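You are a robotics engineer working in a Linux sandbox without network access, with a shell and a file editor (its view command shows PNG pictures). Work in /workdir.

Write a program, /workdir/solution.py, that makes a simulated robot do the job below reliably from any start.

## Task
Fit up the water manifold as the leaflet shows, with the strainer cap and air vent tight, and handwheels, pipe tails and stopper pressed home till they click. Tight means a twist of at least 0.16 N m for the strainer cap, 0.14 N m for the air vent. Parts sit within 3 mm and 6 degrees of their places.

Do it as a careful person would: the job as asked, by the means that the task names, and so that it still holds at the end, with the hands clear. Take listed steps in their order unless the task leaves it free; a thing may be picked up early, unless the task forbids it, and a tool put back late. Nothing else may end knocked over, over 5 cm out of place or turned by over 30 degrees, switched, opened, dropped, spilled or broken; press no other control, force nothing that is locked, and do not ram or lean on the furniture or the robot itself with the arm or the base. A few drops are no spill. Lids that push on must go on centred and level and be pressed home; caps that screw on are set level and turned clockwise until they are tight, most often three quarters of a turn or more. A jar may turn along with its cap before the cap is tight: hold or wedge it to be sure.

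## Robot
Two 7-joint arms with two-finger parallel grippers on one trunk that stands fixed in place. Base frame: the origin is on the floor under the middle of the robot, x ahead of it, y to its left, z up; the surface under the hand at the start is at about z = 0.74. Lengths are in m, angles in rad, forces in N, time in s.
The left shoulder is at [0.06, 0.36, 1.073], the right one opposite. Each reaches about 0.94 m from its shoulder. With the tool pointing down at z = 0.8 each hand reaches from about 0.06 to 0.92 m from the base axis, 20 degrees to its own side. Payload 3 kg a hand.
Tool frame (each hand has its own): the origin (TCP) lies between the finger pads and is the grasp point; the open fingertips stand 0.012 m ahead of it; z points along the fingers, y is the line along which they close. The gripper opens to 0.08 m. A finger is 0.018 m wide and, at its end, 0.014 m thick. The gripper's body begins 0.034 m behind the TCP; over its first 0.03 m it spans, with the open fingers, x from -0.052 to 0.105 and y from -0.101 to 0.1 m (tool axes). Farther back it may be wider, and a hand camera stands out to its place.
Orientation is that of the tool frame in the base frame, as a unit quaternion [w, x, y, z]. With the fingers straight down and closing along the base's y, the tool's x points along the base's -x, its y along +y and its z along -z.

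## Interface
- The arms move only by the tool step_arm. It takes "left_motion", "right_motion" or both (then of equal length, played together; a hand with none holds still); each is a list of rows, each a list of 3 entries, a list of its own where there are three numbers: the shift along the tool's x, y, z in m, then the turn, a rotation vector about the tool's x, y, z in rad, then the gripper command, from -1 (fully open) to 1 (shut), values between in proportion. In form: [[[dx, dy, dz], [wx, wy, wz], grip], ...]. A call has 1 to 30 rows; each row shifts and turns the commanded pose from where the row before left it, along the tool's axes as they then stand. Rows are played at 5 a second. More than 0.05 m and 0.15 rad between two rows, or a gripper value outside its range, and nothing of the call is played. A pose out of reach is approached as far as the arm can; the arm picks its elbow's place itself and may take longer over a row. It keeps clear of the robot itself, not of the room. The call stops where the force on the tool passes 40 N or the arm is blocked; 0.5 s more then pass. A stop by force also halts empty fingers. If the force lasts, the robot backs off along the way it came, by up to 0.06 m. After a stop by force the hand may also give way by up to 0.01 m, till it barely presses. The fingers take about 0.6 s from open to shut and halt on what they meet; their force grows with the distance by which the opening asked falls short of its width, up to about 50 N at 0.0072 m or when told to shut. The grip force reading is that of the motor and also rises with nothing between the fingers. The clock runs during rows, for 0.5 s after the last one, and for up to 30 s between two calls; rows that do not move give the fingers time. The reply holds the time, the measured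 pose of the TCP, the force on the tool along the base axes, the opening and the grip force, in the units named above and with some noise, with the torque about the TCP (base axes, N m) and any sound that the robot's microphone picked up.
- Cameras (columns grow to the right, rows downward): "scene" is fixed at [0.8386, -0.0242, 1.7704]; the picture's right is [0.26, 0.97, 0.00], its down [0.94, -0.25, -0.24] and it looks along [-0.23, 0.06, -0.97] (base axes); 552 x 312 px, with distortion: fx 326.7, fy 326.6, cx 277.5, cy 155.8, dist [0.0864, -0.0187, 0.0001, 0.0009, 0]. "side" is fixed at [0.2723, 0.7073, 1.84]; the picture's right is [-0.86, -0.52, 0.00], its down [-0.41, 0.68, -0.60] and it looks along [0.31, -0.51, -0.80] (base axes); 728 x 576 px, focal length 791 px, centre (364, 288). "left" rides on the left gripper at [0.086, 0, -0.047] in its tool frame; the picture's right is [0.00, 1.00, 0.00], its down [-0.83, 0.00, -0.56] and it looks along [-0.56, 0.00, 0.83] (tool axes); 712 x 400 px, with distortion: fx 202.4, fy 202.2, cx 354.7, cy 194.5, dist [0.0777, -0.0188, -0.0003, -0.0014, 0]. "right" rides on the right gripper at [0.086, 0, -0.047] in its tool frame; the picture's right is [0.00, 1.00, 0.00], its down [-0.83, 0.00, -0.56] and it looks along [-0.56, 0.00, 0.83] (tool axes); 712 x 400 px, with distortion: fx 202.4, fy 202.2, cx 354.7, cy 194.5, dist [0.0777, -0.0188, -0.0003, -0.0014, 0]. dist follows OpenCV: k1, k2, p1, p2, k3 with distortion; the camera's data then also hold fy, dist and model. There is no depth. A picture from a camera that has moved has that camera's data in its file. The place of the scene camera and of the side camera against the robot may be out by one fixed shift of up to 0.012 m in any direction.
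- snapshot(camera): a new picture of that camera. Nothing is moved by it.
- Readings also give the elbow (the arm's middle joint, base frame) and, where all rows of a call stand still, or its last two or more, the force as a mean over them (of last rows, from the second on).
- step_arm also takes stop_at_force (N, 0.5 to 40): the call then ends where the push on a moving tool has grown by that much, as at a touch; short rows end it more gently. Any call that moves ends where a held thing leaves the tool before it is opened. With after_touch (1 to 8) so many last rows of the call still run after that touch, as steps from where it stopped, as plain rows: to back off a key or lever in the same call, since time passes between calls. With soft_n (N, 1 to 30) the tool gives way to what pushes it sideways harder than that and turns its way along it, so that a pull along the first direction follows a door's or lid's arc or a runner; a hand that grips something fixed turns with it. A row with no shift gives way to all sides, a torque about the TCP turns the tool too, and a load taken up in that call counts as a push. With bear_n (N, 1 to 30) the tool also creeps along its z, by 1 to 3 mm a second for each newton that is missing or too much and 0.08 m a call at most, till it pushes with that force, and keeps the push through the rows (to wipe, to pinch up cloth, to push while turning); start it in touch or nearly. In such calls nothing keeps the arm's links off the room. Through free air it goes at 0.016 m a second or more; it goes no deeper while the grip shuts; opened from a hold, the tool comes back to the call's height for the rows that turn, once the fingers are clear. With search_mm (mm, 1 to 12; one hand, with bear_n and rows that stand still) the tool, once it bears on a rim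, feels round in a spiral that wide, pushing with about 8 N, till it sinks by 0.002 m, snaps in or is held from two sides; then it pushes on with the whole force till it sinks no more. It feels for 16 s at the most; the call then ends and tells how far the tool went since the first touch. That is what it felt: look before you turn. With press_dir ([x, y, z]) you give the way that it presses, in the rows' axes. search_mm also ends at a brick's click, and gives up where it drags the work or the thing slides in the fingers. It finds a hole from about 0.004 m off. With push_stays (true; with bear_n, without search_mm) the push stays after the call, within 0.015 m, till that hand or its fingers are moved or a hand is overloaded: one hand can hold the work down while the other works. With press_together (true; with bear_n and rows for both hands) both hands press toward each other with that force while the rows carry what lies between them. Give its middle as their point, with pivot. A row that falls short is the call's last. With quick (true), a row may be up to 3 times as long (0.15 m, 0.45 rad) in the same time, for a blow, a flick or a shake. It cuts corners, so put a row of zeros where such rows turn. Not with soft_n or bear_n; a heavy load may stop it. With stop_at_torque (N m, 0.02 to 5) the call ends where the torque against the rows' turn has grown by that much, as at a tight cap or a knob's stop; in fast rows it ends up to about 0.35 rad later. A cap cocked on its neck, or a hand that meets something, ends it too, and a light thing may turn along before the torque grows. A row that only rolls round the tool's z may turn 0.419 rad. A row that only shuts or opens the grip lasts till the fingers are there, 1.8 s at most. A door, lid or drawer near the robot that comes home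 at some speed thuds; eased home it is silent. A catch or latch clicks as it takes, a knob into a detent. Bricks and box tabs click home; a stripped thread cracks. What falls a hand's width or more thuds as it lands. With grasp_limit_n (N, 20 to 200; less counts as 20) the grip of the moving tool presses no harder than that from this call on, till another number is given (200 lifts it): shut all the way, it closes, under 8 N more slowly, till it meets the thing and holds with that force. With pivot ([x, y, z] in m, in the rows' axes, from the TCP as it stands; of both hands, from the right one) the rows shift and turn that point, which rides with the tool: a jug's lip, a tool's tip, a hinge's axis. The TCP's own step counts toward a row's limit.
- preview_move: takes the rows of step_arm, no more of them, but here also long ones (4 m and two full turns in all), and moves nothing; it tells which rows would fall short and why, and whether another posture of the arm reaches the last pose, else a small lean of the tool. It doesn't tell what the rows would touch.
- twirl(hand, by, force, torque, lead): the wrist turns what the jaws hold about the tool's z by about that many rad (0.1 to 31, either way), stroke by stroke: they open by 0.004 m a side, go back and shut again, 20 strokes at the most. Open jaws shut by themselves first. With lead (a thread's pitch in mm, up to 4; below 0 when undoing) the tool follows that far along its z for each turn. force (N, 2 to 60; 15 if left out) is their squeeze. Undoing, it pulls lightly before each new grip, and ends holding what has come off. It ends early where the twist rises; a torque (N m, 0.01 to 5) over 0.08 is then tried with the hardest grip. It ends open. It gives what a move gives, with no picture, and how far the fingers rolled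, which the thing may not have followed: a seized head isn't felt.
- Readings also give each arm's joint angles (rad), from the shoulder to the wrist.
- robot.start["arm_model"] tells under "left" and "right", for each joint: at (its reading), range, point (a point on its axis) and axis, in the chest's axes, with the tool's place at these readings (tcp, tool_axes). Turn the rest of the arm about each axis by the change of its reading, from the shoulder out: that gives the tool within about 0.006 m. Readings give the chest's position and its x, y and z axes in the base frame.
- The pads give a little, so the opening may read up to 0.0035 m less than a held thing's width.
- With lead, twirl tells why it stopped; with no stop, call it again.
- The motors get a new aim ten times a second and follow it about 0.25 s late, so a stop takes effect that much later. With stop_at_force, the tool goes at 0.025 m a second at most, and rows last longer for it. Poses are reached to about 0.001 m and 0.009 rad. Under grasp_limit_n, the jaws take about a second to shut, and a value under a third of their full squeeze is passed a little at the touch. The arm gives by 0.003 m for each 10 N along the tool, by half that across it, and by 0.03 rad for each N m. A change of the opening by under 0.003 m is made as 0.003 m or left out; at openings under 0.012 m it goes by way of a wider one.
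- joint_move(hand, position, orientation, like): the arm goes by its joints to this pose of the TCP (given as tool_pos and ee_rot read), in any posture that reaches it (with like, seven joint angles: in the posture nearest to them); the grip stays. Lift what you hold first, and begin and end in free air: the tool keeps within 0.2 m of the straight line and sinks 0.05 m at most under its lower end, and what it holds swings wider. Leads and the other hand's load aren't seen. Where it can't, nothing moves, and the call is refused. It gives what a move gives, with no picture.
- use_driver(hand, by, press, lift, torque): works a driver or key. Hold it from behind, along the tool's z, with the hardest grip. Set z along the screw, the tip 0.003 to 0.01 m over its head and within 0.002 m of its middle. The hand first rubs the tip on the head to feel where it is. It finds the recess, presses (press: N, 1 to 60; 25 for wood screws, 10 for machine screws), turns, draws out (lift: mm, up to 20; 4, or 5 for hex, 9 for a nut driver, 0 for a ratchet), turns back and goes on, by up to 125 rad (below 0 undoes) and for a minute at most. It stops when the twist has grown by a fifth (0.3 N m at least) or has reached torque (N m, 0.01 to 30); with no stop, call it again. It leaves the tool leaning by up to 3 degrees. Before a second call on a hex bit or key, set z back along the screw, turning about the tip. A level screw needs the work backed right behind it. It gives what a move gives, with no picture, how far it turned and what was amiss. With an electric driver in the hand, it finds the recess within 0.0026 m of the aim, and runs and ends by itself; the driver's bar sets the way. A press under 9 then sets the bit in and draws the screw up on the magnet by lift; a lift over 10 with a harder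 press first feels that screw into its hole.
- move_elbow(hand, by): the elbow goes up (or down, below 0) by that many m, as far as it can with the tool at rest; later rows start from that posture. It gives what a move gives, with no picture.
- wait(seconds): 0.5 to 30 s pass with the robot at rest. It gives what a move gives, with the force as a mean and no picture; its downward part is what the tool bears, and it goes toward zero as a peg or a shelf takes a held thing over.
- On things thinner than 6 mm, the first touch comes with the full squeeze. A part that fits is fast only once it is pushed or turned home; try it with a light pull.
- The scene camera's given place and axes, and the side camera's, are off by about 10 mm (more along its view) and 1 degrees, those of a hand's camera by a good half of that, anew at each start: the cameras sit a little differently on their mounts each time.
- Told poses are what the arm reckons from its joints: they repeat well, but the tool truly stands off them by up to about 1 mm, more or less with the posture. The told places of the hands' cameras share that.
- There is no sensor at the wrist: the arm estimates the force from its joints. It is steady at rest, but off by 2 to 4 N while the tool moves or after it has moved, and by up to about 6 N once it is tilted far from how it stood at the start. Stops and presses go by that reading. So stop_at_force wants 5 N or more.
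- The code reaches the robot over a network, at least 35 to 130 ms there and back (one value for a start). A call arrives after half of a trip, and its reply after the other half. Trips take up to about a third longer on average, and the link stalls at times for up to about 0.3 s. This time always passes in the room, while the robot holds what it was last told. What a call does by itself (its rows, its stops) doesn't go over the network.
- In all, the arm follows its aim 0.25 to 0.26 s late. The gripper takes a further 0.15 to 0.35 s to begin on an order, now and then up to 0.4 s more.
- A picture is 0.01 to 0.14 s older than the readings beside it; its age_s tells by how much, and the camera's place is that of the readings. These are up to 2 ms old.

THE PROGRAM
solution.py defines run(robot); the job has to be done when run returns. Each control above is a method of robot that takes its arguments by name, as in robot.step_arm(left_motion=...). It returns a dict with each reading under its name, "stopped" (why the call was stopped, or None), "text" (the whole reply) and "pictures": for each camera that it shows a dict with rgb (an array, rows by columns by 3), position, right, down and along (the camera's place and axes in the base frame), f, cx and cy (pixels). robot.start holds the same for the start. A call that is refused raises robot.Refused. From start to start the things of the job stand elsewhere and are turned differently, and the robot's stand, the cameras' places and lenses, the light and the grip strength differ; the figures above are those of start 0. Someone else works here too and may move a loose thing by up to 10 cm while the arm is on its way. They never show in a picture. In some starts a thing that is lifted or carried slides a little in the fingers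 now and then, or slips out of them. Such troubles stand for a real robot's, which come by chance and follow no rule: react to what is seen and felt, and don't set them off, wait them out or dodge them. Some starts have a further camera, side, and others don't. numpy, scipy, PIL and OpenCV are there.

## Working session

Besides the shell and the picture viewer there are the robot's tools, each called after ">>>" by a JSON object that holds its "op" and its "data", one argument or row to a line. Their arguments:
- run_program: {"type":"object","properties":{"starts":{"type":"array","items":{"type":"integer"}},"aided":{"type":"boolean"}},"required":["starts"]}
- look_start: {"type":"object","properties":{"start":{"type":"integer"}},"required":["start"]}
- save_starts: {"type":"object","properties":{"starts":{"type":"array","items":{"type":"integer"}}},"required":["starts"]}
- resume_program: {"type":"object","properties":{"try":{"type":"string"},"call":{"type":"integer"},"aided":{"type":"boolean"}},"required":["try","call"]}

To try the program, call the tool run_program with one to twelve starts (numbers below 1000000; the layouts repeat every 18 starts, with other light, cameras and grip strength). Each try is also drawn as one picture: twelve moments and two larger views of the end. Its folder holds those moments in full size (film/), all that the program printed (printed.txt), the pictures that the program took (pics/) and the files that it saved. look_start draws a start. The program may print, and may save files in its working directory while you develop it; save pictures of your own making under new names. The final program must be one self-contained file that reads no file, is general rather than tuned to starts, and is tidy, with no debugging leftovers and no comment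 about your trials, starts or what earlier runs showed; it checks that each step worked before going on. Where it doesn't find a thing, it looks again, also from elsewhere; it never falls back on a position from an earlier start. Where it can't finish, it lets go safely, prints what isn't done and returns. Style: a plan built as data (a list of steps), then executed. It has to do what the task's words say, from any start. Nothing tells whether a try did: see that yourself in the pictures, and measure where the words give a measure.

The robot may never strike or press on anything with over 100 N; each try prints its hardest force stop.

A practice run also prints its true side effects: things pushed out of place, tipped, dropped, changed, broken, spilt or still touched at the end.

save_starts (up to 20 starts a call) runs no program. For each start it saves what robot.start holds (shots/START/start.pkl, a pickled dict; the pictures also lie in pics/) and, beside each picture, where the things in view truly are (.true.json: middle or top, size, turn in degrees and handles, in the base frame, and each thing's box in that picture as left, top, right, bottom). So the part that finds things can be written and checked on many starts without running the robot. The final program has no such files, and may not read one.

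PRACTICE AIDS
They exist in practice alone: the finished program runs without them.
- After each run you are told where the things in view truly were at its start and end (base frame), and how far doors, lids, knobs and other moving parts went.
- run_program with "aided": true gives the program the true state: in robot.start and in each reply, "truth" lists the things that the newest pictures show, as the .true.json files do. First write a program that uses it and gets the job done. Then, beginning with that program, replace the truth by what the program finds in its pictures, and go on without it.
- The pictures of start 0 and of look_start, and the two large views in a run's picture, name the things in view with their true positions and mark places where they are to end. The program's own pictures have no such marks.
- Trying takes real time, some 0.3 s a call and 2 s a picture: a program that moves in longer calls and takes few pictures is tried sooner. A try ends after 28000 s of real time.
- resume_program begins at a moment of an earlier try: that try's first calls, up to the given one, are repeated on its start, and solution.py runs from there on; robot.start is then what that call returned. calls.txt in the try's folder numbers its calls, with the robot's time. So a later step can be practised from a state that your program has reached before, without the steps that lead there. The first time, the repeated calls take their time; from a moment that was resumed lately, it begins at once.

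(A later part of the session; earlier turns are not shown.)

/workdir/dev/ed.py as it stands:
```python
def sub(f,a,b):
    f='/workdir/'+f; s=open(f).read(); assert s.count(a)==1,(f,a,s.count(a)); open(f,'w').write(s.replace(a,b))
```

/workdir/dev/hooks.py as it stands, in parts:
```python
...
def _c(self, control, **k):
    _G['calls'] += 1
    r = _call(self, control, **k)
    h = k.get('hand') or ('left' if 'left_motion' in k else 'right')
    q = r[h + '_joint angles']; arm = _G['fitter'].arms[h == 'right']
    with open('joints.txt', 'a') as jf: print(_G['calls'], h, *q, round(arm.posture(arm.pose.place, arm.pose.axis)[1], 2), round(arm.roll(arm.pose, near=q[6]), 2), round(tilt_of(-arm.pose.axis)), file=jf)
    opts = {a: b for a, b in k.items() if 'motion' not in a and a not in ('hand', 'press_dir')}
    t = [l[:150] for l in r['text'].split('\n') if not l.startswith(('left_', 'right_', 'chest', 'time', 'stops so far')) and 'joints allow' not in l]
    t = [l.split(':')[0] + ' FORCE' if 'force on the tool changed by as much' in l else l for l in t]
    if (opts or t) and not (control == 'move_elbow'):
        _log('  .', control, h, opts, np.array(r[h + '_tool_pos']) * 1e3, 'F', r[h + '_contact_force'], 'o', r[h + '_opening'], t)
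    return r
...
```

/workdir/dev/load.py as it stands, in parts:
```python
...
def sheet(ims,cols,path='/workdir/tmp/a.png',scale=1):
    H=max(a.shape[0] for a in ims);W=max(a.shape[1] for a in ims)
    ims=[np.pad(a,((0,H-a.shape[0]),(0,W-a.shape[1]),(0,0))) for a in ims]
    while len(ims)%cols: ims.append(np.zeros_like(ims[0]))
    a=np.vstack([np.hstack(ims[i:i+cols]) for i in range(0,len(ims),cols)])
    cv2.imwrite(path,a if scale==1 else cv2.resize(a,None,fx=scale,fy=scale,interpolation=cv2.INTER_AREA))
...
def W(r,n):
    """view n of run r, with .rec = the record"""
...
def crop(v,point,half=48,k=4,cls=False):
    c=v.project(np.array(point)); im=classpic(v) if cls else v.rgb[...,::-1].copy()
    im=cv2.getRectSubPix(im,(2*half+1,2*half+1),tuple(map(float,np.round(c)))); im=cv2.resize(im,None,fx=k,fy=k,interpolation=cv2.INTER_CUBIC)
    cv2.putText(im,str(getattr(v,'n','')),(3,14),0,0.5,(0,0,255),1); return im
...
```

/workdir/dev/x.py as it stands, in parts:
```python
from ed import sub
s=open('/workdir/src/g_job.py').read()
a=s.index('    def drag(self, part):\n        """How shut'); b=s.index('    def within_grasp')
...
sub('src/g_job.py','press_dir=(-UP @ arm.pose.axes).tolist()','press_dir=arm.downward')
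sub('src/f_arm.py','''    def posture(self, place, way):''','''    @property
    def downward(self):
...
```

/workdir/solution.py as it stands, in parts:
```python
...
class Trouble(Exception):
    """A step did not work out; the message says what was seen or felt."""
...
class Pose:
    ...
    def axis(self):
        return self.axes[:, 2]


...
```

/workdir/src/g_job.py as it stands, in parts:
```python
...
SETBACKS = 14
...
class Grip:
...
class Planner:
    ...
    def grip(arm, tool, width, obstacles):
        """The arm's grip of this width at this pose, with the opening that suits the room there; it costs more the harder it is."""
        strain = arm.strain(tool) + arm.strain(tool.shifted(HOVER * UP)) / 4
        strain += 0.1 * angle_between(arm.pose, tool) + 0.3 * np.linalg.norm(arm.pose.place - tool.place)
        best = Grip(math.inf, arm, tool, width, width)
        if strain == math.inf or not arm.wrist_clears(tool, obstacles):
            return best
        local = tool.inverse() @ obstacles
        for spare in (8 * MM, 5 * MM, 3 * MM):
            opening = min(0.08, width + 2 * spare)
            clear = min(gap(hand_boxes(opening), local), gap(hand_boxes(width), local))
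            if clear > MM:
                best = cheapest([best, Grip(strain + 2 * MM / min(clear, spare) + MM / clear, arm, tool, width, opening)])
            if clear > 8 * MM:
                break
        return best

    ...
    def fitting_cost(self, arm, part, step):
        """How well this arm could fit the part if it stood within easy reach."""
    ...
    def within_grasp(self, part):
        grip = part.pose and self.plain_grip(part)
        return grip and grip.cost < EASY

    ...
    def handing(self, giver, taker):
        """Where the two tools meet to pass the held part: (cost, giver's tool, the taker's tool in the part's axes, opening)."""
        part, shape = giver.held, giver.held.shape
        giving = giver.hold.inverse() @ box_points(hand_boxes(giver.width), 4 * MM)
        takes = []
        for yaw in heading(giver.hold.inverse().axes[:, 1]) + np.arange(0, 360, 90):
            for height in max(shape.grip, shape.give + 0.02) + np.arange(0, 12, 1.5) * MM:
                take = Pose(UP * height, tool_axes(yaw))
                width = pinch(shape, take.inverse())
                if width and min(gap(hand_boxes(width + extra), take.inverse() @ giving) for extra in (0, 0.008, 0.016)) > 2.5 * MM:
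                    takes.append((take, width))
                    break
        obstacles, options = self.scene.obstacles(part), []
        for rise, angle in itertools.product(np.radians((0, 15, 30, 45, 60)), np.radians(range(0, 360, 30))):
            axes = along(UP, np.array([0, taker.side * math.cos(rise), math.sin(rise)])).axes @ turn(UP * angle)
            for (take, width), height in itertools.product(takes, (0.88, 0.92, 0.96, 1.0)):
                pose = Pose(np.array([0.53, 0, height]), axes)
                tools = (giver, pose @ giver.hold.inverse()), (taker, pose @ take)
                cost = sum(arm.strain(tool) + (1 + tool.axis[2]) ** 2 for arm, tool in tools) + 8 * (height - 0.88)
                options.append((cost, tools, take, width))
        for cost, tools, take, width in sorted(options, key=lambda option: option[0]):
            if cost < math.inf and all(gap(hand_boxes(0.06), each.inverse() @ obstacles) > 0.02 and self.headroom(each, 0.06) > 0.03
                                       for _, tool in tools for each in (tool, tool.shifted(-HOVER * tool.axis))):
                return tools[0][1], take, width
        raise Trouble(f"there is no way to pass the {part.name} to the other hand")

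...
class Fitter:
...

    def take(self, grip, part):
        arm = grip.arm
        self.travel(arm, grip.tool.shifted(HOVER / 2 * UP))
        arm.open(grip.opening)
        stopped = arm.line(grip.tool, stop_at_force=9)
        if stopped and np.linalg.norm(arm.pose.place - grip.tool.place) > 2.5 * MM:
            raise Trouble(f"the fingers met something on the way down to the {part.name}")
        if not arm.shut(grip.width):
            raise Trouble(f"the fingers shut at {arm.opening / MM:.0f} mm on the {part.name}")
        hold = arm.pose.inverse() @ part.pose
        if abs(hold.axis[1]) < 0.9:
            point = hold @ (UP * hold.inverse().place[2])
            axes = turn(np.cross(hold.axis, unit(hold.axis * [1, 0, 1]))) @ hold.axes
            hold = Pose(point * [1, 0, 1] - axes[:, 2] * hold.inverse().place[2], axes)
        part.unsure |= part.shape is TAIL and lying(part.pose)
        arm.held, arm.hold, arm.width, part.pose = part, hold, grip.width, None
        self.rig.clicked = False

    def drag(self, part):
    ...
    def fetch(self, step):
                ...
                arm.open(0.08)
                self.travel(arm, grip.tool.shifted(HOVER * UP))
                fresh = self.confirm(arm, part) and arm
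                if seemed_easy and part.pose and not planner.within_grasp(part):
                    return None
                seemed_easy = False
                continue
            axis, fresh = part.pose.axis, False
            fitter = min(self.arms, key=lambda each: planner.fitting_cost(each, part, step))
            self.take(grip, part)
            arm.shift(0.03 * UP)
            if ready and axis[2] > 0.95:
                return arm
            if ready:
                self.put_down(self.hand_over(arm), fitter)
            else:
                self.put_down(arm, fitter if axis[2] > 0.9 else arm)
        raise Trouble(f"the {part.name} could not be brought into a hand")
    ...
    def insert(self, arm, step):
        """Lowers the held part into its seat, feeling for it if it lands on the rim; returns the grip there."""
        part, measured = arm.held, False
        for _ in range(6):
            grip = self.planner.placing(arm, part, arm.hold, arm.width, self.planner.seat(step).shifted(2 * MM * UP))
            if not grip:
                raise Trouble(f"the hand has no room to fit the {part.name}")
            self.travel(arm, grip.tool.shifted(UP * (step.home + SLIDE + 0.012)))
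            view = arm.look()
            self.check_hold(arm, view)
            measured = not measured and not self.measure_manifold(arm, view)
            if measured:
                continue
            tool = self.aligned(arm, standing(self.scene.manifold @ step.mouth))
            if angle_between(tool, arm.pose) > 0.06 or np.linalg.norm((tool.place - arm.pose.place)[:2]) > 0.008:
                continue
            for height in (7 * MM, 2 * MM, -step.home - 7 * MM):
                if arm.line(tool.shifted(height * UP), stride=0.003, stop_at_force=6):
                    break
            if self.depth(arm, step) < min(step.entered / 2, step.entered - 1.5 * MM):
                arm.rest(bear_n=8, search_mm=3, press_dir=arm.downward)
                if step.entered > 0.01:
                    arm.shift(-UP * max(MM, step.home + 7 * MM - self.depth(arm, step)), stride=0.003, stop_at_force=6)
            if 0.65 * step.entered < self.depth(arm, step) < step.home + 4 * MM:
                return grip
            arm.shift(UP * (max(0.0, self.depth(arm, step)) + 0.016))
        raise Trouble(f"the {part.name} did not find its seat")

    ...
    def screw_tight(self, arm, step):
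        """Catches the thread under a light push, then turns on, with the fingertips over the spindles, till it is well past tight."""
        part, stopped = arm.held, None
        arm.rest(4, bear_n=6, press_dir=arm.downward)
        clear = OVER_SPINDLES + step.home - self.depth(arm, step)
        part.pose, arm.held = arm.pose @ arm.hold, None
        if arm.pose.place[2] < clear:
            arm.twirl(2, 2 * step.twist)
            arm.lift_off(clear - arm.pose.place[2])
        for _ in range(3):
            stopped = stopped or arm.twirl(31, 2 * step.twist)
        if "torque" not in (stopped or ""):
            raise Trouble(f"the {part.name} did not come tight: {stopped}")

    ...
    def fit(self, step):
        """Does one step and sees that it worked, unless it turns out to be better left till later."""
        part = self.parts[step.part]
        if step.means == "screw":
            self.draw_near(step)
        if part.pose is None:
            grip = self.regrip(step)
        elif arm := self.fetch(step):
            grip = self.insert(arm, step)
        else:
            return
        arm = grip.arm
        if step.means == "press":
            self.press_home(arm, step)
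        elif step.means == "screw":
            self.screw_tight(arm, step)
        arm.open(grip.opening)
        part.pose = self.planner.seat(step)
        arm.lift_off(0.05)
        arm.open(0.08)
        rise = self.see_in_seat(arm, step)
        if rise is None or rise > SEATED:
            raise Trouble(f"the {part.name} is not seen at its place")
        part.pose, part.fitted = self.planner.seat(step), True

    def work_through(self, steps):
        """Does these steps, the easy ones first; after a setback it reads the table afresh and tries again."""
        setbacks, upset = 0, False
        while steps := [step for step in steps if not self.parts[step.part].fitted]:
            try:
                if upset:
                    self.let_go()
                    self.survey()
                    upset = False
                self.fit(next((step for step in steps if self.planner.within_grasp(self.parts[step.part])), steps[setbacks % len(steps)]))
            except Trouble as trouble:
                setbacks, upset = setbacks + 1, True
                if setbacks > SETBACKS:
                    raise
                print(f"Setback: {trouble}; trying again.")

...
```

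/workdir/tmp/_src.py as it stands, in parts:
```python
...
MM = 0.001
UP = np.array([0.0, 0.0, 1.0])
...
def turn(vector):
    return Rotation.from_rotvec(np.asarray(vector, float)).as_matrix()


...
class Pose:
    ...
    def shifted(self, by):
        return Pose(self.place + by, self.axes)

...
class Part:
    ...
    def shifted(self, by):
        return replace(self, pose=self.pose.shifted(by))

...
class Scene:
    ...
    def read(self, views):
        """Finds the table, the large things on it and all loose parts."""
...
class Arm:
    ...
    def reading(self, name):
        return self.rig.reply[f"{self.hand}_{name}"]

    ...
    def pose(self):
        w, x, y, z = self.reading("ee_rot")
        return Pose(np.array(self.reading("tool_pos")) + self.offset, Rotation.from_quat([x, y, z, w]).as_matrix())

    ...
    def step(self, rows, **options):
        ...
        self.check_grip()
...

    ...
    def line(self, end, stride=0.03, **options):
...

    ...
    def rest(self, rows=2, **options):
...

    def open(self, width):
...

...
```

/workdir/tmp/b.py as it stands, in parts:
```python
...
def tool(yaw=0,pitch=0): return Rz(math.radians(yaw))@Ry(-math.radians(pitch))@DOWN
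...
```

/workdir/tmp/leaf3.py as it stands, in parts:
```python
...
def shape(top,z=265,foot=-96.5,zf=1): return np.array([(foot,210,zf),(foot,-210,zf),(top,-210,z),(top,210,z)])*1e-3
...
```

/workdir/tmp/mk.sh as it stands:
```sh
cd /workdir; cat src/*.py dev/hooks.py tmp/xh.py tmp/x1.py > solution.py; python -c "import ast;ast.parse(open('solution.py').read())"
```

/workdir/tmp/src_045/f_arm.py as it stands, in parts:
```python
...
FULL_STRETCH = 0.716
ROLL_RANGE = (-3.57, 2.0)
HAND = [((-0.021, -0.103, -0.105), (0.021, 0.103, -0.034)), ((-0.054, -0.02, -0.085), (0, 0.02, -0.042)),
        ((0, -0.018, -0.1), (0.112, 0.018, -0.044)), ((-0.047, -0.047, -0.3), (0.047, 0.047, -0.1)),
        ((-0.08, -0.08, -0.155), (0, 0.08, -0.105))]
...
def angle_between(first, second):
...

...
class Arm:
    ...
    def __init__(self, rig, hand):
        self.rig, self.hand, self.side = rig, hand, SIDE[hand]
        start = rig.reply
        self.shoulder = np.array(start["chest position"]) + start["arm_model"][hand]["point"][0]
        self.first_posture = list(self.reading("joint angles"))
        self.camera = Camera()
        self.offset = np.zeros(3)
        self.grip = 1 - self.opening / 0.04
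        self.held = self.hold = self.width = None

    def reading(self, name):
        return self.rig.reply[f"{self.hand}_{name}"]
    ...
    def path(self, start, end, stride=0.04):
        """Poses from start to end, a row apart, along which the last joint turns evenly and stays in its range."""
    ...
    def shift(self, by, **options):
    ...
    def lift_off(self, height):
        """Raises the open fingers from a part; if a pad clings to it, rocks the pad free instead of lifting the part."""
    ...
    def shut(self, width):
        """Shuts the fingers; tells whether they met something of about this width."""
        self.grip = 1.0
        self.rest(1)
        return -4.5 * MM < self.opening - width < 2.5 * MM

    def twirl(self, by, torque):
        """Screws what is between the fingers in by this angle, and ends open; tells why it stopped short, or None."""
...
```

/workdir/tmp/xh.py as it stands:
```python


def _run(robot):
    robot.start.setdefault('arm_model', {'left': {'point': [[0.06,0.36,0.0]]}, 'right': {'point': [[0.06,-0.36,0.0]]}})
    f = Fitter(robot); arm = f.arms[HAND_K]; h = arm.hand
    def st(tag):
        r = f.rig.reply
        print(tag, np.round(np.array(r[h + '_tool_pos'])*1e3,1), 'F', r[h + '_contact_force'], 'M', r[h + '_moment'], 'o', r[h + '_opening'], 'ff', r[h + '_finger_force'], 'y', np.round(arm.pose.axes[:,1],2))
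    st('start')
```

>>> {"op": "resume_program", "data": {
  "try": "059_start260",
  "call": 70
}}

```text
start 260: the program ran to its end; ended at 702 s after 331 calls; force stops 0; side effects: manifold strainer is still touched; picture: runs/064_start260/film.png
truly, at the start (base frame, m): water manifold middle [0.639, -0.152, 0.776], turned -83.0 degrees; strainer middle [0.707, 0.205, 0.776], turned 14.0 degrees; strainer cap middle [0.586, 0.208, 0.763], turned 87.0 degrees; air vent middle [0.606, 0.29, 0.756], turned 127.0 degrees; handwheel middle [0.755, 0.21, 0.761], turned 76.0 degrees; pipe tail middle [0.619, -0.585, 0.798], turned -99.0 degrees; handwheel middle [0.664, 0.192, 0.761], turned -4.0 degrees; pipe tail middle [0.56, -0.444, 0.798], turned -99.0 degrees; handwheel middle [0.74, 0.104, 0.761], turned 67.0 degrees; pipe tail middle [0.639, -0.456, 0.798], turned -99.0 degrees; handwheel middle [0.613, 0.112, 0.761], turned -113.0 degrees; blanking stopper middle [0.669, -0.486, 0.758], turned 179.0 degrees; valve parts board middle [0.655, 0.15, 0.744], turned -90.0 degrees; leaflet middle [0.917, -0.146, 0.873], turned -91.0 degrees; pipe board middle [0.63, -0.516, 0.752], turned -99.0 degrees
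truly, at the end (base frame, m): water manifold middle [0.639, -0.152, 0.776], turned -82.0 degrees; strainer middle [0.655, -0.028, 0.798], turned 34.0 degrees; strainer cap middle [0.802, -0.138, 0.755], turned 60.0 degrees; air vent middle [0.606, 0.29, 0.756], turned 133.0 degrees; handwheel middle [0.755, 0.21, 0.761], turned 76.0 degrees; pipe tail middle [0.619, -0.585, 0.798], turned -99.0 degrees; handwheel middle [0.664, 0.192, 0.761], turned -4.0 degrees; pipe tail middle [0.56, -0.444, 0.798], turned -99.0 degrees; handwheel middle [0.74, 0.104, 0.761], turned 67.0 degrees; pipe tail middle [0.639, -0.456, 0.798], turned -99.0 degrees; handwheel middle [0.613, 0.112, 0.761], turned -113.0 degrees; blanking stopper middle [0.669, -0.486, 0.758], turned 179.0 degrees; valve parts board middle [0.655, 0.15, 0.744], turned -90.0 degrees; leaflet middle [0.918, -0.146, 0.873], turned -91.0 degrees
start [658.7 -27.8 827. ] F [0.1, 1.2, -0.4] M [0.04, 0.2, -0.15] o 0.0378 ff 45.3 y [ 0.03  1.   -0.  ]
rim [659.2 -28.3 824.4] F [4.4, 2.7, 3.0] M [0.05, 0.02, -0.06] o 0.0197 ff 44.1 y [ 0.03  1.   -0.01]
42 19.7/1 19.7/-0 19.7/-1 19.7/-0 19.7/-0 19.7/0 19.7/0 19.7/-0 19.7/-1 19.7/0 19.7/0 19.7/-0 19.7/-0 19.7/-0 19.7/-1 RIM
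```

```bash
cd /workdir; grep "step_arm" runs/064_start260/log.txt | awk '{print} /o 0.0( |1)/{n++} n>1{exit}' | tail -14 | cut -c1-190; grep -c "bear_n.*o 0.03" runs/064_start260/log.txt
```

```text
[126|366]   . step_arm right {'grasp_limit_n': 20} [659.5 -28.1 818.6] F [0.4, -2.2, -0.1] o 0.0367 []
[128|369]   . step_arm right {'stop_at_force': 10} [660.  -28.7 828. ] F [-1.3, -0.9, -2.0] o 0.0372 []
[129|371]   . step_arm right {'grasp_limit_n': 200} [659.  -27.4 827.4] F [-0.6, -0.6, -1.7] o 0.0372 []
[130|372]   . step_arm right {'stop_at_force': 6} [658.5 -27.7 820.3] F [-0.8, -0.3, -1.4] o 0.0361 ['stopped in row 4 (right hand) FORCE']
[131|374]   . step_arm right {'bear_n': 6} [658.5 -27.7 820.2] F [-3.5, -2.1, 5.1] o 0.0361 []
[134|378]   . step_arm right {'grasp_limit_n': 20} [658.6 -27.7 817.5] F [-0.6, 0.1, -0.1] o 0.0367 []
[136|382]   . step_arm right {'stop_at_force': 10} [660.9 -27.3 830.4] F [-1.8, -0.3, -1.9] o 0.0372 []
[137|384]   . step_arm right {'grasp_limit_n': 200} [658.7 -28.4 827.3] F [-1.1, 0.0, -1.6] o 0.0372 []
[138|385]   . step_arm right {'stop_at_force': 6} [659.1 -28.5 821.5] F [0.0, -0.2, -0.2] o 0.0372 ['stopped in row 5 (right hand) FORCE']
[139|387]   . step_arm right {'bear_n': 6} [659.2 -28.5 821.4] F [-2.2, -1.6, 5.7] o 0.0372 []
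[142|392]   . step_arm right {'grasp_limit_n': 20} [658.3 -27.8 817.5] F [-0.6, -0.4, 0.3] o 0.0204 []
[144|395]   . step_arm right {'stop_at_force': 10} [658.1 -26.8 826. ] F [-3.2, 3.1, -1.3] o 0.0204 []
[145|397]   . step_arm right {'grasp_limit_n': 200} [658.2 -28.  827. ] F [-2.2, 2.9, -1.2] o 0.0199 []
[146|399]   . step_arm right {'stop_at_force': 6} [658.8 -28.  817.6] F [-1.7, 1.6, 0.7] o 0.0199 ['stopped in row 6 (right hand) FORCE']
18
```

```bash
cd /workdir; sed -i 's/^LIM = .*/LIM = 20; N = 100; SEED = 1/; s/^        y0 = .*/        if o < 0.03: rec.append("LOST"); break/' tmp/x1.py; bash tmp/mk.sh
```

```text
(no output)
```

>>> {"op": "resume_program", "data": {
  "try": "059_start260",
  "call": 70
}}

```text
start 260: the program ran to its end; ended at 461 s after 184 calls; force stops 0; side effects: manifold strainer cap is still touched; picture: runs/065_start260/film.png
truly, at the start (base frame, m): water manifold middle [0.639, -0.152, 0.776], turned -83.0 degrees; strainer middle [0.707, 0.205, 0.776], turned 14.0 degrees; strainer cap middle [0.586, 0.208, 0.763], turned 87.0 degrees; air vent middle [0.606, 0.29, 0.756], turned 127.0 degrees; handwheel middle [0.755, 0.21, 0.761], turned 76.0 degrees; pipe tail middle [0.619, -0.585, 0.798], turned -99.0 degrees; handwheel middle [0.664, 0.192, 0.761], turned -4.0 degrees; pipe tail middle [0.56, -0.444, 0.798], turned -99.0 degrees; handwheel middle [0.74, 0.104, 0.761], turned 67.0 degrees; pipe tail middle [0.639, -0.456, 0.798], turned -99.0 degrees; handwheel middle [0.613, 0.112, 0.761], turned -113.0 degrees; blanking stopper middle [0.669, -0.486, 0.758], turned 179.0 degrees; valve parts board middle [0.655, 0.15, 0.744], turned -90.0 degrees; leaflet middle [0.917, -0.146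, 0.873], turned -91.0 degrees; pipe board middle [0.63, -0.516, 0.752], turned -99.0 degrees
truly, at the end (base frame, m): water manifold middle [0.641, -0.152, 0.776], turned -82.0 degrees; strainer middle [0.659, -0.028, 0.792], turned 13.0 degrees; strainer cap middle [0.659, -0.028, 0.816], turned 142.0 degrees; air vent middle [0.606, 0.29, 0.756], turned 133.0 degrees; handwheel middle [0.755, 0.21, 0.761], turned 76.0 degrees; pipe tail middle [0.619, -0.585, 0.798], turned -99.0 degrees; handwheel middle [0.664, 0.192, 0.761], turned -4.0 degrees; pipe tail middle [0.56, -0.444, 0.798], turned -99.0 degrees; handwheel middle [0.74, 0.104, 0.761], turned 67.0 degrees; pipe tail middle [0.639, -0.456, 0.798], turned -99.0 degrees; handwheel middle [0.613, 0.112, 0.761], turned -113.0 degrees; blanking stopper middle [0.669, -0.486, 0.758], turned 179.0 degrees; valve parts board middle [0.655, 0.15, 0.744], turned -90.0 degrees; leaflet middle [0.917, -0.146, 0.873], turned -91.0 degrees
start [658.7 -27.8 827. ] F [0.1, 1.2, -0.4] M [0.04, 0.2, -0.15] o 0.0378 ff 45.3 y [ 0.03  1.   -0.  ]
fast [656.5 -28.9 819. ] F [-1.2, -0.2, 0.4] M [0.14, 0.13, -0.15] o 0.0374 ff 17.6 y [-0.46  0.89 -0.  ]
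24 36.1/1 36.1/1 37.8/1 37.8/0 37.6/1 37.2/-0 36.1/1 37.2/1 37.8/-0 38.0/-0 36.1/-1 37.2/1 36.1/-1 36.1/-1 36.1/-0 FAST
```

```bash
cd /workdir; cat > tmp/x1.py <<'EOF'
    rng = np.random.default_rng(SEED)
    home = arm.pose; rec = []
    arm.grip = 1.0
    for k in range(N):
        p = Pose(home.place + [*rng.normal(0, 0.0004, 2), 0], home.axes)
        arm.line(p, grasp_limit_n=LIM)
        arm.line(p.shifted(-0.018 * UP), stride=0.003, stop_at_force=6)
        arm.rest(4, bear_n=6, press_dir=arm.downward)
        z, o = arm.pose.place[2], arm.opening
        if z > 0.8245: rec.append('RIM'); st('rim'); break
        arm.open(0.05)
        fy = np.array(arm.reading('contact_force')) @ arm.pose.axes[:, 1]
        rec.append(f"{o*1e3:.1f}/{fy:.0f}")
        if abs(fy) > 4: rec.append('CLING'); st('cling'); break
        for tries in range(4):
            arm.open(0.05)
            arm.line(Pose(np.array([*home.place[:2], 0.8205]), home.axes @ turn(UP * rng.uniform(-0.15, 0.15))))
            arm.grip = 1.0
            arm.rest(1, grasp_limit_n=20)
            if arm.opening < 0.03: break
            arm.step([((0, 0, -0.001), (0, 0, -0.2))] * 4 + [((0, 0, 0), (0, 0, 0))])
            if not arm.line(Pose(home.place, arm.pose.axes), stride=0.003, stop_at_force=10): break
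        else:
            rec.append('FAST'); st('fast'); break
        if arm.opening < 0.03: rec.append('LOST'); break
    print(len(rec), ' '.join(rec[-8:]))
HAND_K = 1
LIM = 20; N = 120; SEED = 2
EOF
bash tmp/mk.sh
```

```text
(no output)
```

>>> {"op": "resume_program", "data": {
  "try": "059_start260",
  "call": 70
}}

```text
start 260: the program ran to its end; ended at 1871 s after 1085 calls; force stops 1, the hardest at 40 N; side effects: manifold strainer cap is still touched; picture: runs/066_start260/film.png
truly, at the start (base frame, m): water manifold middle [0.639, -0.152, 0.776], turned -83.0 degrees; strainer middle [0.707, 0.205, 0.776], turned 14.0 degrees; strainer cap middle [0.586, 0.208, 0.763], turned 87.0 degrees; air vent middle [0.606, 0.29, 0.756], turned 127.0 degrees; handwheel middle [0.755, 0.21, 0.761], turned 76.0 degrees; pipe tail middle [0.619, -0.585, 0.798], turned -99.0 degrees; handwheel middle [0.664, 0.192, 0.761], turned -4.0 degrees; pipe tail middle [0.56, -0.444, 0.798], turned -99.0 degrees; handwheel middle [0.74, 0.104, 0.761], turned 67.0 degrees; pipe tail middle [0.639, -0.456, 0.798], turned -99.0 degrees; handwheel middle [0.613, 0.112, 0.761], turned -113.0 degrees; blanking stopper middle [0.669, -0.486, 0.758], turned 179.0 degrees; valve parts board middle [0.655, 0.15, 0.744], turned -90.0 degrees; leaflet middle [0.917, -0.146, 0.873], turned -91.0 degrees; pipe board middle [0.63, -0.516, 0.752], turned -99.0 degrees
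truly, at the end (base frame, m): water manifold middle [0.656, -0.153, 0.776], turned -75.0 degrees; strainer middle [0.658, -0.028, 0.792], turned 17.0 degrees; strainer cap middle [0.662, -0.026, 0.827], turned 27.0 degrees; air vent middle [0.606, 0.29, 0.756], turned 133.0 degrees; handwheel middle [0.755, 0.21, 0.761], turned 76.0 degrees; pipe tail middle [0.619, -0.585, 0.798], turned -99.0 degrees; handwheel middle [0.664, 0.192, 0.761], turned -4.0 degrees; pipe tail middle [0.56, -0.444, 0.798], turned -99.0 degrees; handwheel middle [0.74, 0.104, 0.761], turned 67.0 degrees; pipe tail middle [0.639, -0.456, 0.798], turned -99.0 degrees; handwheel middle [0.613, 0.112, 0.761], turned -113.0 degrees; blanking stopper middle [0.669, -0.486, 0.758], turned 179.0 degrees; valve parts board middle [0.655, 0.15, 0.744], turned -90.0 degrees; leaflet middle [0.917, -0.146, 0.873], turned -91.0 degrees
start [658.7 -27.8 827. ] F [0.1, 1.2, -0.4] M [0.04, 0.2, -0.15] o 0.0378 ff 45.3 y [ 0.03  1.   -0.  ]
120 36.7/0 36.3/-0 38.0/-0 37.8/-1 36.1/0 37.6/-0 37.8/0 37.4/1
```

```bash
cd /workdir; python - <<'EOF'
import re,numpy as np
for r in ('064','065','066'):
    L=open(f'runs/{r}_start260/log.txt').read().split('\n')
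    def col(key):
        out=[]
        for l in L:
            m=re.search(r'\} \[([^\]]*)\] F \[([^\]]*)\] o ([0-9.]+)',l)
            if m and key in l and float(m[3])>0.03: out.append(float(m[1].split()[2]))
        return np.array(out)
    t,b=col("'stop_at_force': 6"),col("bear_n")
    print(r,len(t),'touch',np.percentile(t,[0,10,50,90,100]),'bear',np.percentile(b,[0,10,50,90,100]),'first',t[:3])
EOF
sed -i 's/^LIM = .*/LIM = 200; N = 120; SEED = 2/' tmp/x1.py; bash tmp/mk.sh
```

```text
064 18 touch [817.6 817.8 819.6 821.5 822.7] bear [817.6  817.8  819.55 821.13 821.4 ] first [822.7 819.3 818.6]
065 23 touch [816.8  819.   819.6  820.86 822.4 ] bear [816.8  818.92 819.4  820.62 822.2 ] first [820.7 816.8 819. ]
066 120 touch [816.6  818.7  819.9  820.91 823.1 ] bear [816.6 818.7 819.8 820.6 823. ] first [820.6 820.6 819.8]
```

>>> {"op": "resume_program", "data": {
  "try": "059_start260",
  "call": 70
}}

```text
start 260: the program ran to its end; ended at 1210 s after 664 calls; force stops 0; side effects: manifold strainer is still touched; picture: runs/067_start260/film.png
truly, at the start (base frame, m): water manifold middle [0.639, -0.152, 0.776], turned -83.0 degrees; strainer middle [0.707, 0.205, 0.776], turned 14.0 degrees; strainer cap middle [0.586, 0.208, 0.763], turned 87.0 degrees; air vent middle [0.606, 0.29, 0.756], turned 127.0 degrees; handwheel middle [0.755, 0.21, 0.761], turned 76.0 degrees; pipe tail middle [0.619, -0.585, 0.798], turned -99.0 degrees; handwheel middle [0.664, 0.192, 0.761], turned -4.0 degrees; pipe tail middle [0.56, -0.444, 0.798], turned -99.0 degrees; handwheel middle [0.74, 0.104, 0.761], turned 67.0 degrees; pipe tail middle [0.639, -0.456, 0.798], turned -99.0 degrees; handwheel middle [0.613, 0.112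, 0.761], turned -113.0 degrees; blanking stopper middle [0.669, -0.486, 0.758], turned 179.0 degrees; valve parts board middle [0.655, 0.15, 0.744], turned -90.0 degrees; leaflet middle [0.917, -0.146, 0.873], turned -91.0 degrees; pipe board middle [0.63, -0.516, 0.752], turned -99.0 degrees
truly, at the end (base frame, m): water manifold middle [0.65, -0.153, 0.776], turned -78.0 degrees; strainer middle [0.659, -0.028, 0.792], turned 1.0 degrees; strainer cap middle [0.808, -0.004, 0.759], turned -116.0 degrees; air vent middle [0.606, 0.29, 0.756], turned 133.0 degrees; handwheel middle [0.755, 0.21, 0.761], turned 76.0 degrees; pipe tail middle [0.619, -0.585, 0.798], turned -99.0 degrees; handwheel middle [0.664, 0.192, 0.761], turned -4.0 degrees; pipe tail middle [0.56, -0.444, 0.798], turned -99.0 degrees; handwheel middle [0.74, 0.104, 0.761], turned 67.0 degrees; pipe tail middle [0.639, -0.456, 0.798], turned -99.0 degrees; handwheel middle [0.613, 0.112, 0.761], turned -113.0 degrees; blanking stopper middle [0.669, -0.486, 0.758], turned 179.0 degrees; valve parts board middle [0.655, 0.15, 0.744], turned -90.0 degrees; leaflet middle [0.92, -0.147, 0.873], turned -91.0 degrees
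start [658.7 -27.8 827. ] F [0.1, 1.2, -0.4] M [0.04, 0.2, -0.15] o 0.0378 ff 45.3 y [ 0.03  1.   -0.  ]
75 36.1/0 37.8/-0 37.6/-0 36.1/-1 38.0/-1 36.1/-1 37.2/-1 LOST
```

```bash
cd /workdir; python - <<'EOF'
import sys; sys.path.insert(0,'dev')
from ed import sub
sub('src/f_arm.py','''ROLL_RANGE = (-3.57, 2.0)
''','''ROLL_RANGE = (-3.57, 2.0)
LIGHT_GRIP, FULL_GRIP = 20, 200
''')
sub('src/f_arm.py','''        self.grip = 1.0
        self.rest(1)
        return''','''        self.grip = 1.0
        self.rest(1, grasp_limit_n=FULL_GRIP)
        return''')
sub('src/g_job.py','''            for height in (7 * MM, 2 * MM, -step.home - 7 * MM):
''','''            if step.means == "screw":
                arm.rest(grasp_limit_n=LIGHT_GRIP)
            for height in (7 * MM, 2 * MM, -step.home - 7 * MM):
''')
sub('src/g_job.py','''        if arm.pose.place[2] < clear:
            arm.twirl(2, 2 * step.twist)
            arm.lift_off(clear - arm.pose.place[2])
''','''        arm.twirl(2, 2 * step.twist)
        arm.rest(grasp_limit_n=FULL_GRIP)
        if arm.pose.place[2] < clear:
            arm.lift_off(clear - arm.pose.place[2])
''')
sub('src/g_job.py','''"""Catches the thread under a light push, then''','''"""Catches the thread with a light grip and push, then''')
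EOF
grep -n -m3 -B7 "fingers shut at 30" runs/059_start257/log.txt | cut -c1-200 | sed -n 1,27p; grep "take .*blue handwheel" runs/059_start257/log.txt | cut -c1-150 | tail -9; grep -n "^WHEEL" -A2 src/d_things.py
```

```text
151-[329|1037]    . step_arm left {'stop_at_force': 6} [ 603.  -116.2  792.7] F [-1.3, 1.0, 3.9] o 0.0 []
152-[330|1039]    . step_arm left {'bear_n': 6} [ 603.  -116.2  792.7] F [-1.5, 1.1, 5.0] o 0.0 []
153-[331|1042]    . step_arm left {'bear_n': 6} [600.  -87.8 790.2] F [-0.1, -0.3, 2.1] o 0.0 []
154-[341|1061]  confirm -> w78 False [603.42 -84.33 767.95] z[ 0.  0. -1.] 
155-[344|1067]  confirm -> w79 True [602.33 -86.75 767.46] z[ 0.  0. -1.] 
156-[344|1067]  take left blue handwheel [602.3 -86.7 768.5] yaw -110 tilt 0.0 cost 0.5 w 21/37
157-[347|1074]     . step_arm left {'stop_at_force': 9} [601.6 -86.2 768.1] F [0.0, -0.3, 1.9] o 0.0371 []
158:Setback: the fingers shut at 30 mm on the blue handwheel; trying again.
159-[350|1079]   . step_arm left {'stop_at_force': 10} [602.2 -86.2 777.6] F [-0.1, -0.6, 0.7] o 0.0384 []
160-[351|1080] survey 
161-[386|1148] survey -> manifold [ 597.2  -178.43  740.  ] z[0. 0. 1.] stopper [672.0, -460.0, 759.0]; blue handwheel [604.0, -83.0, 754.0]; blue pipe tail [622.0, -546.0, 798.0]; green pipe tail [55
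162-[386|1148] fit ==================== blue handwheel
163-[391|1187]  confirm -> w94 True [604.09 -87.04 767.43] z[ 0.  0. -1.] 
164-[391|1187]  take left blue handwheel [604.1 -87.  768.4] yaw -100 tilt 0.0 cost 0.5 w 21/37
165-[394|1200]     . step_arm left {'stop_at_force': 9} [603.8 -86.1 768. ] F [-1.0, -0.6, 2.1] o 0.0371 []
166:Setback: the fingers shut at 30 mm on the blue handwheel; trying again.
167-[397|1204]   . step_arm left {'stop_at_force': 10} [603.6 -86.2 778. ] F [-0.9, -0.3, 2.1] o 0.0381 []
168-[398|1205] survey 
169-[432|1271] survey -> manifold [ 597.24 -178.44  740.  ] z[0. 0. 1.] stopper [672.0, -460.0, 759.0]; blue handwheel [605.0, -84.0, 754.0]; blue pipe tail [622.0, -546.0, 798.0]; green pipe tail [55
170-[432|1271] fit ==================== blue handwheel
171-[437|1308]  confirm -> w109 True [605.1  -87.49 767.46] z[ 0.  0. -1.] 
172-[437|1308]  take left blue handwheel [605.1 -87.5 768.5] yaw -100 tilt 0.0 cost 0.5 w 21/37
173-[440|1321]     . step_arm left {'stop_at_force': 9} [604.2 -86.7 767.5] F [0.1, 0.3, 1.4] o 0.0374 []
174:Setback: the fingers shut at 30 mm on the blue handwheel; trying again.
[197|609]  take left blue handwheel [648.4 288.1 768.2] yaw -160 tilt 0.0 cost 0.9 w 21/37
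[344|1067]  take left blue handwheel [602.3 -86.7 768.5] yaw -110 tilt 0.0 cost 0.5 w 21/37
[391|1187]  take left blue handwheel [604.1 -87.  768.4] yaw -100 tilt 0.0 cost 0.5 w 21/37
[437|1308]  take left blue handwheel [605.1 -87.5 768.5] yaw -100 tilt 0.0 cost 0.5 w 21/37
[483|1426]  take left blue handwheel [605.4 -87.5 768.4] yaw -100 tilt 0.0 cost 0.5 w 21/37
[529|1546]  take left blue handwheel [606.1 -87.8 768.4] yaw -100 tilt 0.0 cost 0.5 w 21/37
[575|1669]  take left blue handwheel [606.7 -87.4 768.4] yaw -100 tilt 0.0 cost 0.5 w 21/37
[624|1798]  take left blue handwheel [630.6 -64.8 768.3] yaw -90 tilt 0.0 cost 0.3 w 21/37
[652|1872]  take right blue handwheel [623.2  47.9 771. ] yaw -160 tilt 0.0 cost 0.8 w 32/48
5:WHEEL = Turned([(0, 10.6, 12.5, 10.6, "own"), (12.5, 14.5, 13.5, 16, "own"), (13.5, 16, 24.5, 16, "own"), (24.5, 16, 27.3, 13, "own")],
6-               marks=[(27.3, 7, "white")], rims=[(0, 10.6), (0, 4.2), (13.5, 15.3), (27.3, 13), (27.3, 7)], lying=(22,), grip=23, give=2.5)
7-TAIL = Turned([(0, 7.5, 100, 7.5, "own")], rims=[(0, 7.5), (100, 7.5)], grip=80, give=28)
```

```bash
cd /workdir; python - <<'EOF'
import sys; sys.path.insert(0,'dev')
from load import *
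ims=[]
for n in (78,79,94,109):
    v=W('59s257',n); ims.append(crop(v,(0.604,-0.086,0.755),half=45,k=4))
sheet(ims,4)
EOF
grep "confirm\|survey ->" runs/059_start257/log.txt | sed -n '/w10[0-9]/,$p' | sed 's/manifold.*blue handwheel/bw/' | cut -c1-100 | head -14
```

```text
[437|1308]  confirm -> w109 True [605.1  -87.49 767.46] z[ 0.  0. -1.] 
[478|1391] survey -> bw [605.0, -84.0, 754.0]; blue pipe tail [622.0, -546.0, 798.0]; green pipe tai
[483|1426]  confirm -> w124 True [605.45 -87.49 767.44] z[ 0.  0. -1.] 
[524|1511] survey -> bw [606.0, -84.0, 754.0]; blue pipe tail [622.0, -546.0, 798.0]; green pipe tai
[529|1546]  confirm -> w139 True [606.05 -87.81 767.41] z[ 0.  0. -1.] 
[570|1630] survey -> bw [607.0, -85.0, 754.0]; blue pipe tail [622.0, -546.0, 798.0]; green pipe tai
[575|1669]  confirm -> w154 True [606.67 -87.37 767.43] z[ 0.  0. -1.] 
[616|1754] survey -> bw [607.0, -84.0, 754.0]; blue pipe tail [622.0, -546.0, 798.0]; green pipe tai
[621|1790]  confirm -> w169 False [630.67 -64.63 767.18] z[ 0.  0. -1.] 
[624|1798]  confirm -> w170 True [630.6  -64.78 767.28] z[ 0.  0. -1.] 
[652|1872]  confirm -> w172 True [623.21  47.9  748.02] z[0. 0. 1.] 
[671|1909]  confirm -> w175 True [ 620.9  -545.92  747.88] z[0. 0. 1.] 
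[692|1948]  confirm -> w178 True [ 550.82 -410.25  747.86] z[0. 0. 1.] 
[716|1999]  confirm -> w182 True [ 670.09 -439.35  759.36] z[-0.01 -1.    0.  ] 
```

View /workdir/tmp/a.png

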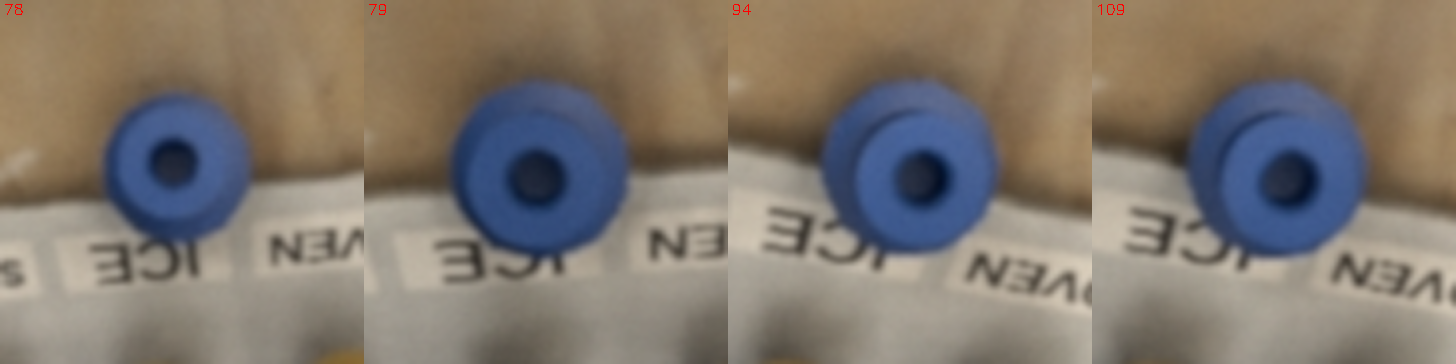

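```bash
cd /workdir; python - <<'EOF'
import sys; sys.path.insert(0,'dev')
from ed import sub
sub('src/f_arm.py','''        self.held = self.hold = self.width = None
''','''        self.held = self.hold = self.width = None
        self.misses = []
''')
sub('src/g_job.py','''        best = Grip(math.inf, arm, tool, width, width)
''','''        strain += sum(np.linalg.norm(miss.place - tool.place) < 0.012 and angle_between(miss, tool) < 0.3 for miss in arm.misses)
        best = Grip(math.inf, arm, tool, width, width)
''')
sub('src/g_job.py','''    def take(self, grip, part):
        arm = grip.arm
''','''    def take(self, grip, part):
        """Grips the part. If it is not as wide there as it should be, it is only kept to be put down in a better spot."""
        arm = grip.arm
''')
sub('src/g_job.py','''> 2.5 * MM:
            raise Trouble(f"the fingers met something on the way down to the {part.name}")
        if not arm.shut(grip.width):
            raise Trouble(f"the fingers shut at {arm.opening / MM:.0f} mm on the {part.name}")
        hold =''','''> 2.5 * MM:
            arm.misses.append(grip.tool)
            raise Trouble(f"the fingers met something on the way down to the {part.name}")
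        gripped = arm.shut(grip.width)
        hold =''')
sub('src/g_job.py','''        arm.held, arm.hold, arm.width, part.pose = part, hold, grip.width, None
        self.rig.clicked = False
''','''        if gripped or 0.01 < arm.opening < 2 * part.shape.radius + 2 * MM and not arm.shift(0.01 * UP, stride=0.002, stop_at_force=6):
            arm.held, arm.hold, arm.width, part.pose = part, hold, grip.width if gripped else arm.opening, None
        if not gripped:
            arm.misses.append(grip.tool)
            raise Trouble(f"the fingers shut at {arm.opening / MM:.0f} mm on the {part.name}")
        self.rig.clicked = False
''')
sub('src/g_job.py','''            fitter = min(self.arms, key=lambda each: planner.fitting_cost(each, part, step))
''','''            costs = {each: planner.fitting_cost(each, part, step) for each in self.arms}
            fitter = min(costs, key=costs.get)
            if costs[fitter] == math.inf and not (ready and axis[2] > 0.95):
                raise Trouble(f"neither hand has room to fit the {part.name}")
''')
sub('src/g_job.py','''        """Does these steps, the easy ones first; after a setback it reads the table afresh and tries again."""
        setbacks, upset = 0, False
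        while steps := [step for step in steps if not self.parts[step.part].fitted]:
            try:
''','''        """Does these steps, the easy ones first. After a setback it reads the table afresh; a step that keeps failing lets others by."""
        setbacks, upset = [], False
        while steps := [step for step in steps if not self.parts[step.part].fitted]:
            rounds = [setbacks.count(step.part) // 4 for step in steps]
            due = [step for step, count in zip(steps, rounds) if count == min(rounds)]
            step = due[len(setbacks) % len(due)]
            try:
''')
sub('src/g_job.py','''                self.fit(next((step for step in steps if self.planner.within_grasp(self.parts[step.part])), steps[setbacks % len(steps)]))
            except Trouble as trouble:
                setbacks, upset = setbacks + 1, True
                if setbacks > SETBACKS:
''','''                step = next((each for each in due if self.planner.within_grasp(self.parts[each.part])), step)
                self.fit(step)
            except Trouble as trouble:
                setbacks, upset = setbacks + [step.part], True
                if len(setbacks) > SETBACKS:
''')
sub('dev/hooks.py','''a not in ('hand', 'press_dir')}''','''a not in ('hand', 'press_dir', 'grasp_limit_n')}''')
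EOF
grep -n "def twirl\|def step_arm\|grasp" dev/dry.py | head; (python dev/dry.py 18 19 20 21 22 23 24 25 26 > tmp/d0.txt 2>&1 & python dev/dry.py 27 28 29 30 31 32 33 34 35 > tmp/d1.txt 2>&1; wait); cat tmp/d0.txt tmp/d1.txt | cut -c1-170 | head -40
cat src/*.py dev/hooks.py dev/resume.py > solution.py; echo "TODO=['blue handwheel']; MISSING=['blue pipe tail','green pipe tail','yellow pipe tail','stopper']" >> solution.py; sed -n 341,350p runs/059_start257/calls.txt | tr '\n' ';'
```

```text
25:    def step_arm(s,left_motion=None,right_motion=None,**k):
42:    def twirl(s,**k): return s.reply(stopped='torque')
Still running in the background as job /tmp/bash_jobs.1000/6450178f9500 (pid 17713).
```

```bash
cd /workdir; cat tmp/d0.txt tmp/d1.txt | cut -c1-170 | head; ps aux --sort=-%cpu | head -4 | cut -c1-150; sed -n 40,75p dev/dry.py | cut -c1-200
```

```text
The manifold is fitted up.
0 |s:L20(5)|sc:LpR|av:L2hpL|bh:L20|gh:L10|yh:L10|bh:L|bpt:R10|gpt:R19|s:R9hpL10|ypt:R20 rows 1530 looks 30 104s moved 0 
The manifold is fitted up.
1 |s:L|sc:L|av:LhpR|bh:LhpR|gh:L|yh:L10|bh:R10|bpt:R|gpt:R|s:RpR8hpR|ypt:R1 rows 1534 looks 33 149s moved 0 
The manifold is fitted up.
2 |s:L|sc:L|av:L1hpR|bh:R|gh:L|yh:L|bh:L|bpt:R|gpt:R|s:R10pR8hpL|ypt:R1 rows 1327 looks 31 139s moved 0 
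The manifold is fitted up.
3 |s:L|sc:L|av:LhpR|bh:L10|gh:L10|yh:L20|bh:L10|bpt:R|gpt:R|ypt:R|s:RpRhpR rows 1437 looks 31 135s moved 0 
The manifold is fitted up.
4 |s:R|sc:R|av:R19(4)hpL|bh:R10|gh:L10|yh:L|bh:L|bpt:R6|gpt:R1|ypt:R|s:R10(5)pR2hpL rows 1379 looks 31 145s moved 0 
USER       PID %CPU %MEM    VSZ   RSS TTY      STAT START   TIME COMMAND
root     13762  0.6  0.0      0     0 ?        I    Dec28   3:20 [kdamond.0]
        s.put(h,p); return s.reply(text=text,stopped=stopped)
    def move_elbow(s,**k): return s.reply()
    def twirl(s,**k): return s.reply(stopped='torque')
def dry(n):
    R=Fake(n); F=S.Fitter; known=pickle.load(open(folder(n)+'/scene.pkl','rb'))
    def start(f):
        R.f=f; R.cur='start'
        for p,q in zip(f.scene.parts,known.parts): p.pose=q.pose
        f.scene.__dict__.update({k:v for k,v in known.__dict__.items() if k!='parts'})
        f.scene.leaflet=f.scene.leaflet.shifted(np.array([-0.004,0,0]))
        for arm in f.arms: R.put(arm.hand,f.station(arm,*S.PARK)); R.state[arm.hand+'_joint angles']=[0,0,0,0,0,1]+[arm.roll(f.station(arm,*S.PARK))]
        f.rig.reply=R.reply()
    def look(arm): R.looks+=1
    def shut(arm,w,*a,**k): arm.grip=1.0; R.state[arm.hand+'_opening']=w; arm.rig.reply=R.reply(); return True
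    def confirm(f,arm,part):
        R.looks+=1
        if S.lying(part.pose): f.circle_round(arm,part.middle(),1)
        return True
    F.start=start; S.Arm.look=look; S.Arm.shut=shut; F.confirm=confirm; F.check_hold=staticmethod(lambda *a:False); F.measure_manifold=lambda f,*a:True
    F.see_in_seat=lambda *a:0.0; F.survey=lambda f,*a:R.notes.append('SURVEY')
    if not hasattr(F,'_o'): F._o={k:getattr(F,k) for k in ('fit','take','put_down','hand_over','insert','draw_near')}
    def wrap(name,note):
        def g(f,*a):
            t=note(f,*a)
            if t: R.notes.append(t)
            R.cur=(R.step.part,name); return F._o[name](f,*a)
        setattr(F,name,g)
    def onfit(f,step): R.step=step; return '|'+''.join(w[0] for w in step.part.split())+':'
    tilt=lambda p: round(S.tilt_of(-p.axis))
    wrap('fit',onfit); wrap('take',lambda f,g,p:f"{g.arm.hand[0].upper()}{tilt(g.tool) or ''}"+(f'({g.cost:.0f})' if g.cost>4 else '')+('' if p.name==R.step.part else '*'+p.name))
    wrap('put_down',lambda f,*a:'p'); wrap('hand_over',lambda f,*a:'h'); wrap('insert',lambda f,*a:''); wrap('draw_near',lambda f,*a:'')
    if os.environ.get('ONLY'):
        fit=F.fit
        def only(f,step):
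            if step.part in os.environ['ONLY'].split(','): return fit(f,step)
            p=f.parts[step.part]; p.pose=f.planner.seat(step); p.fitted=True
```

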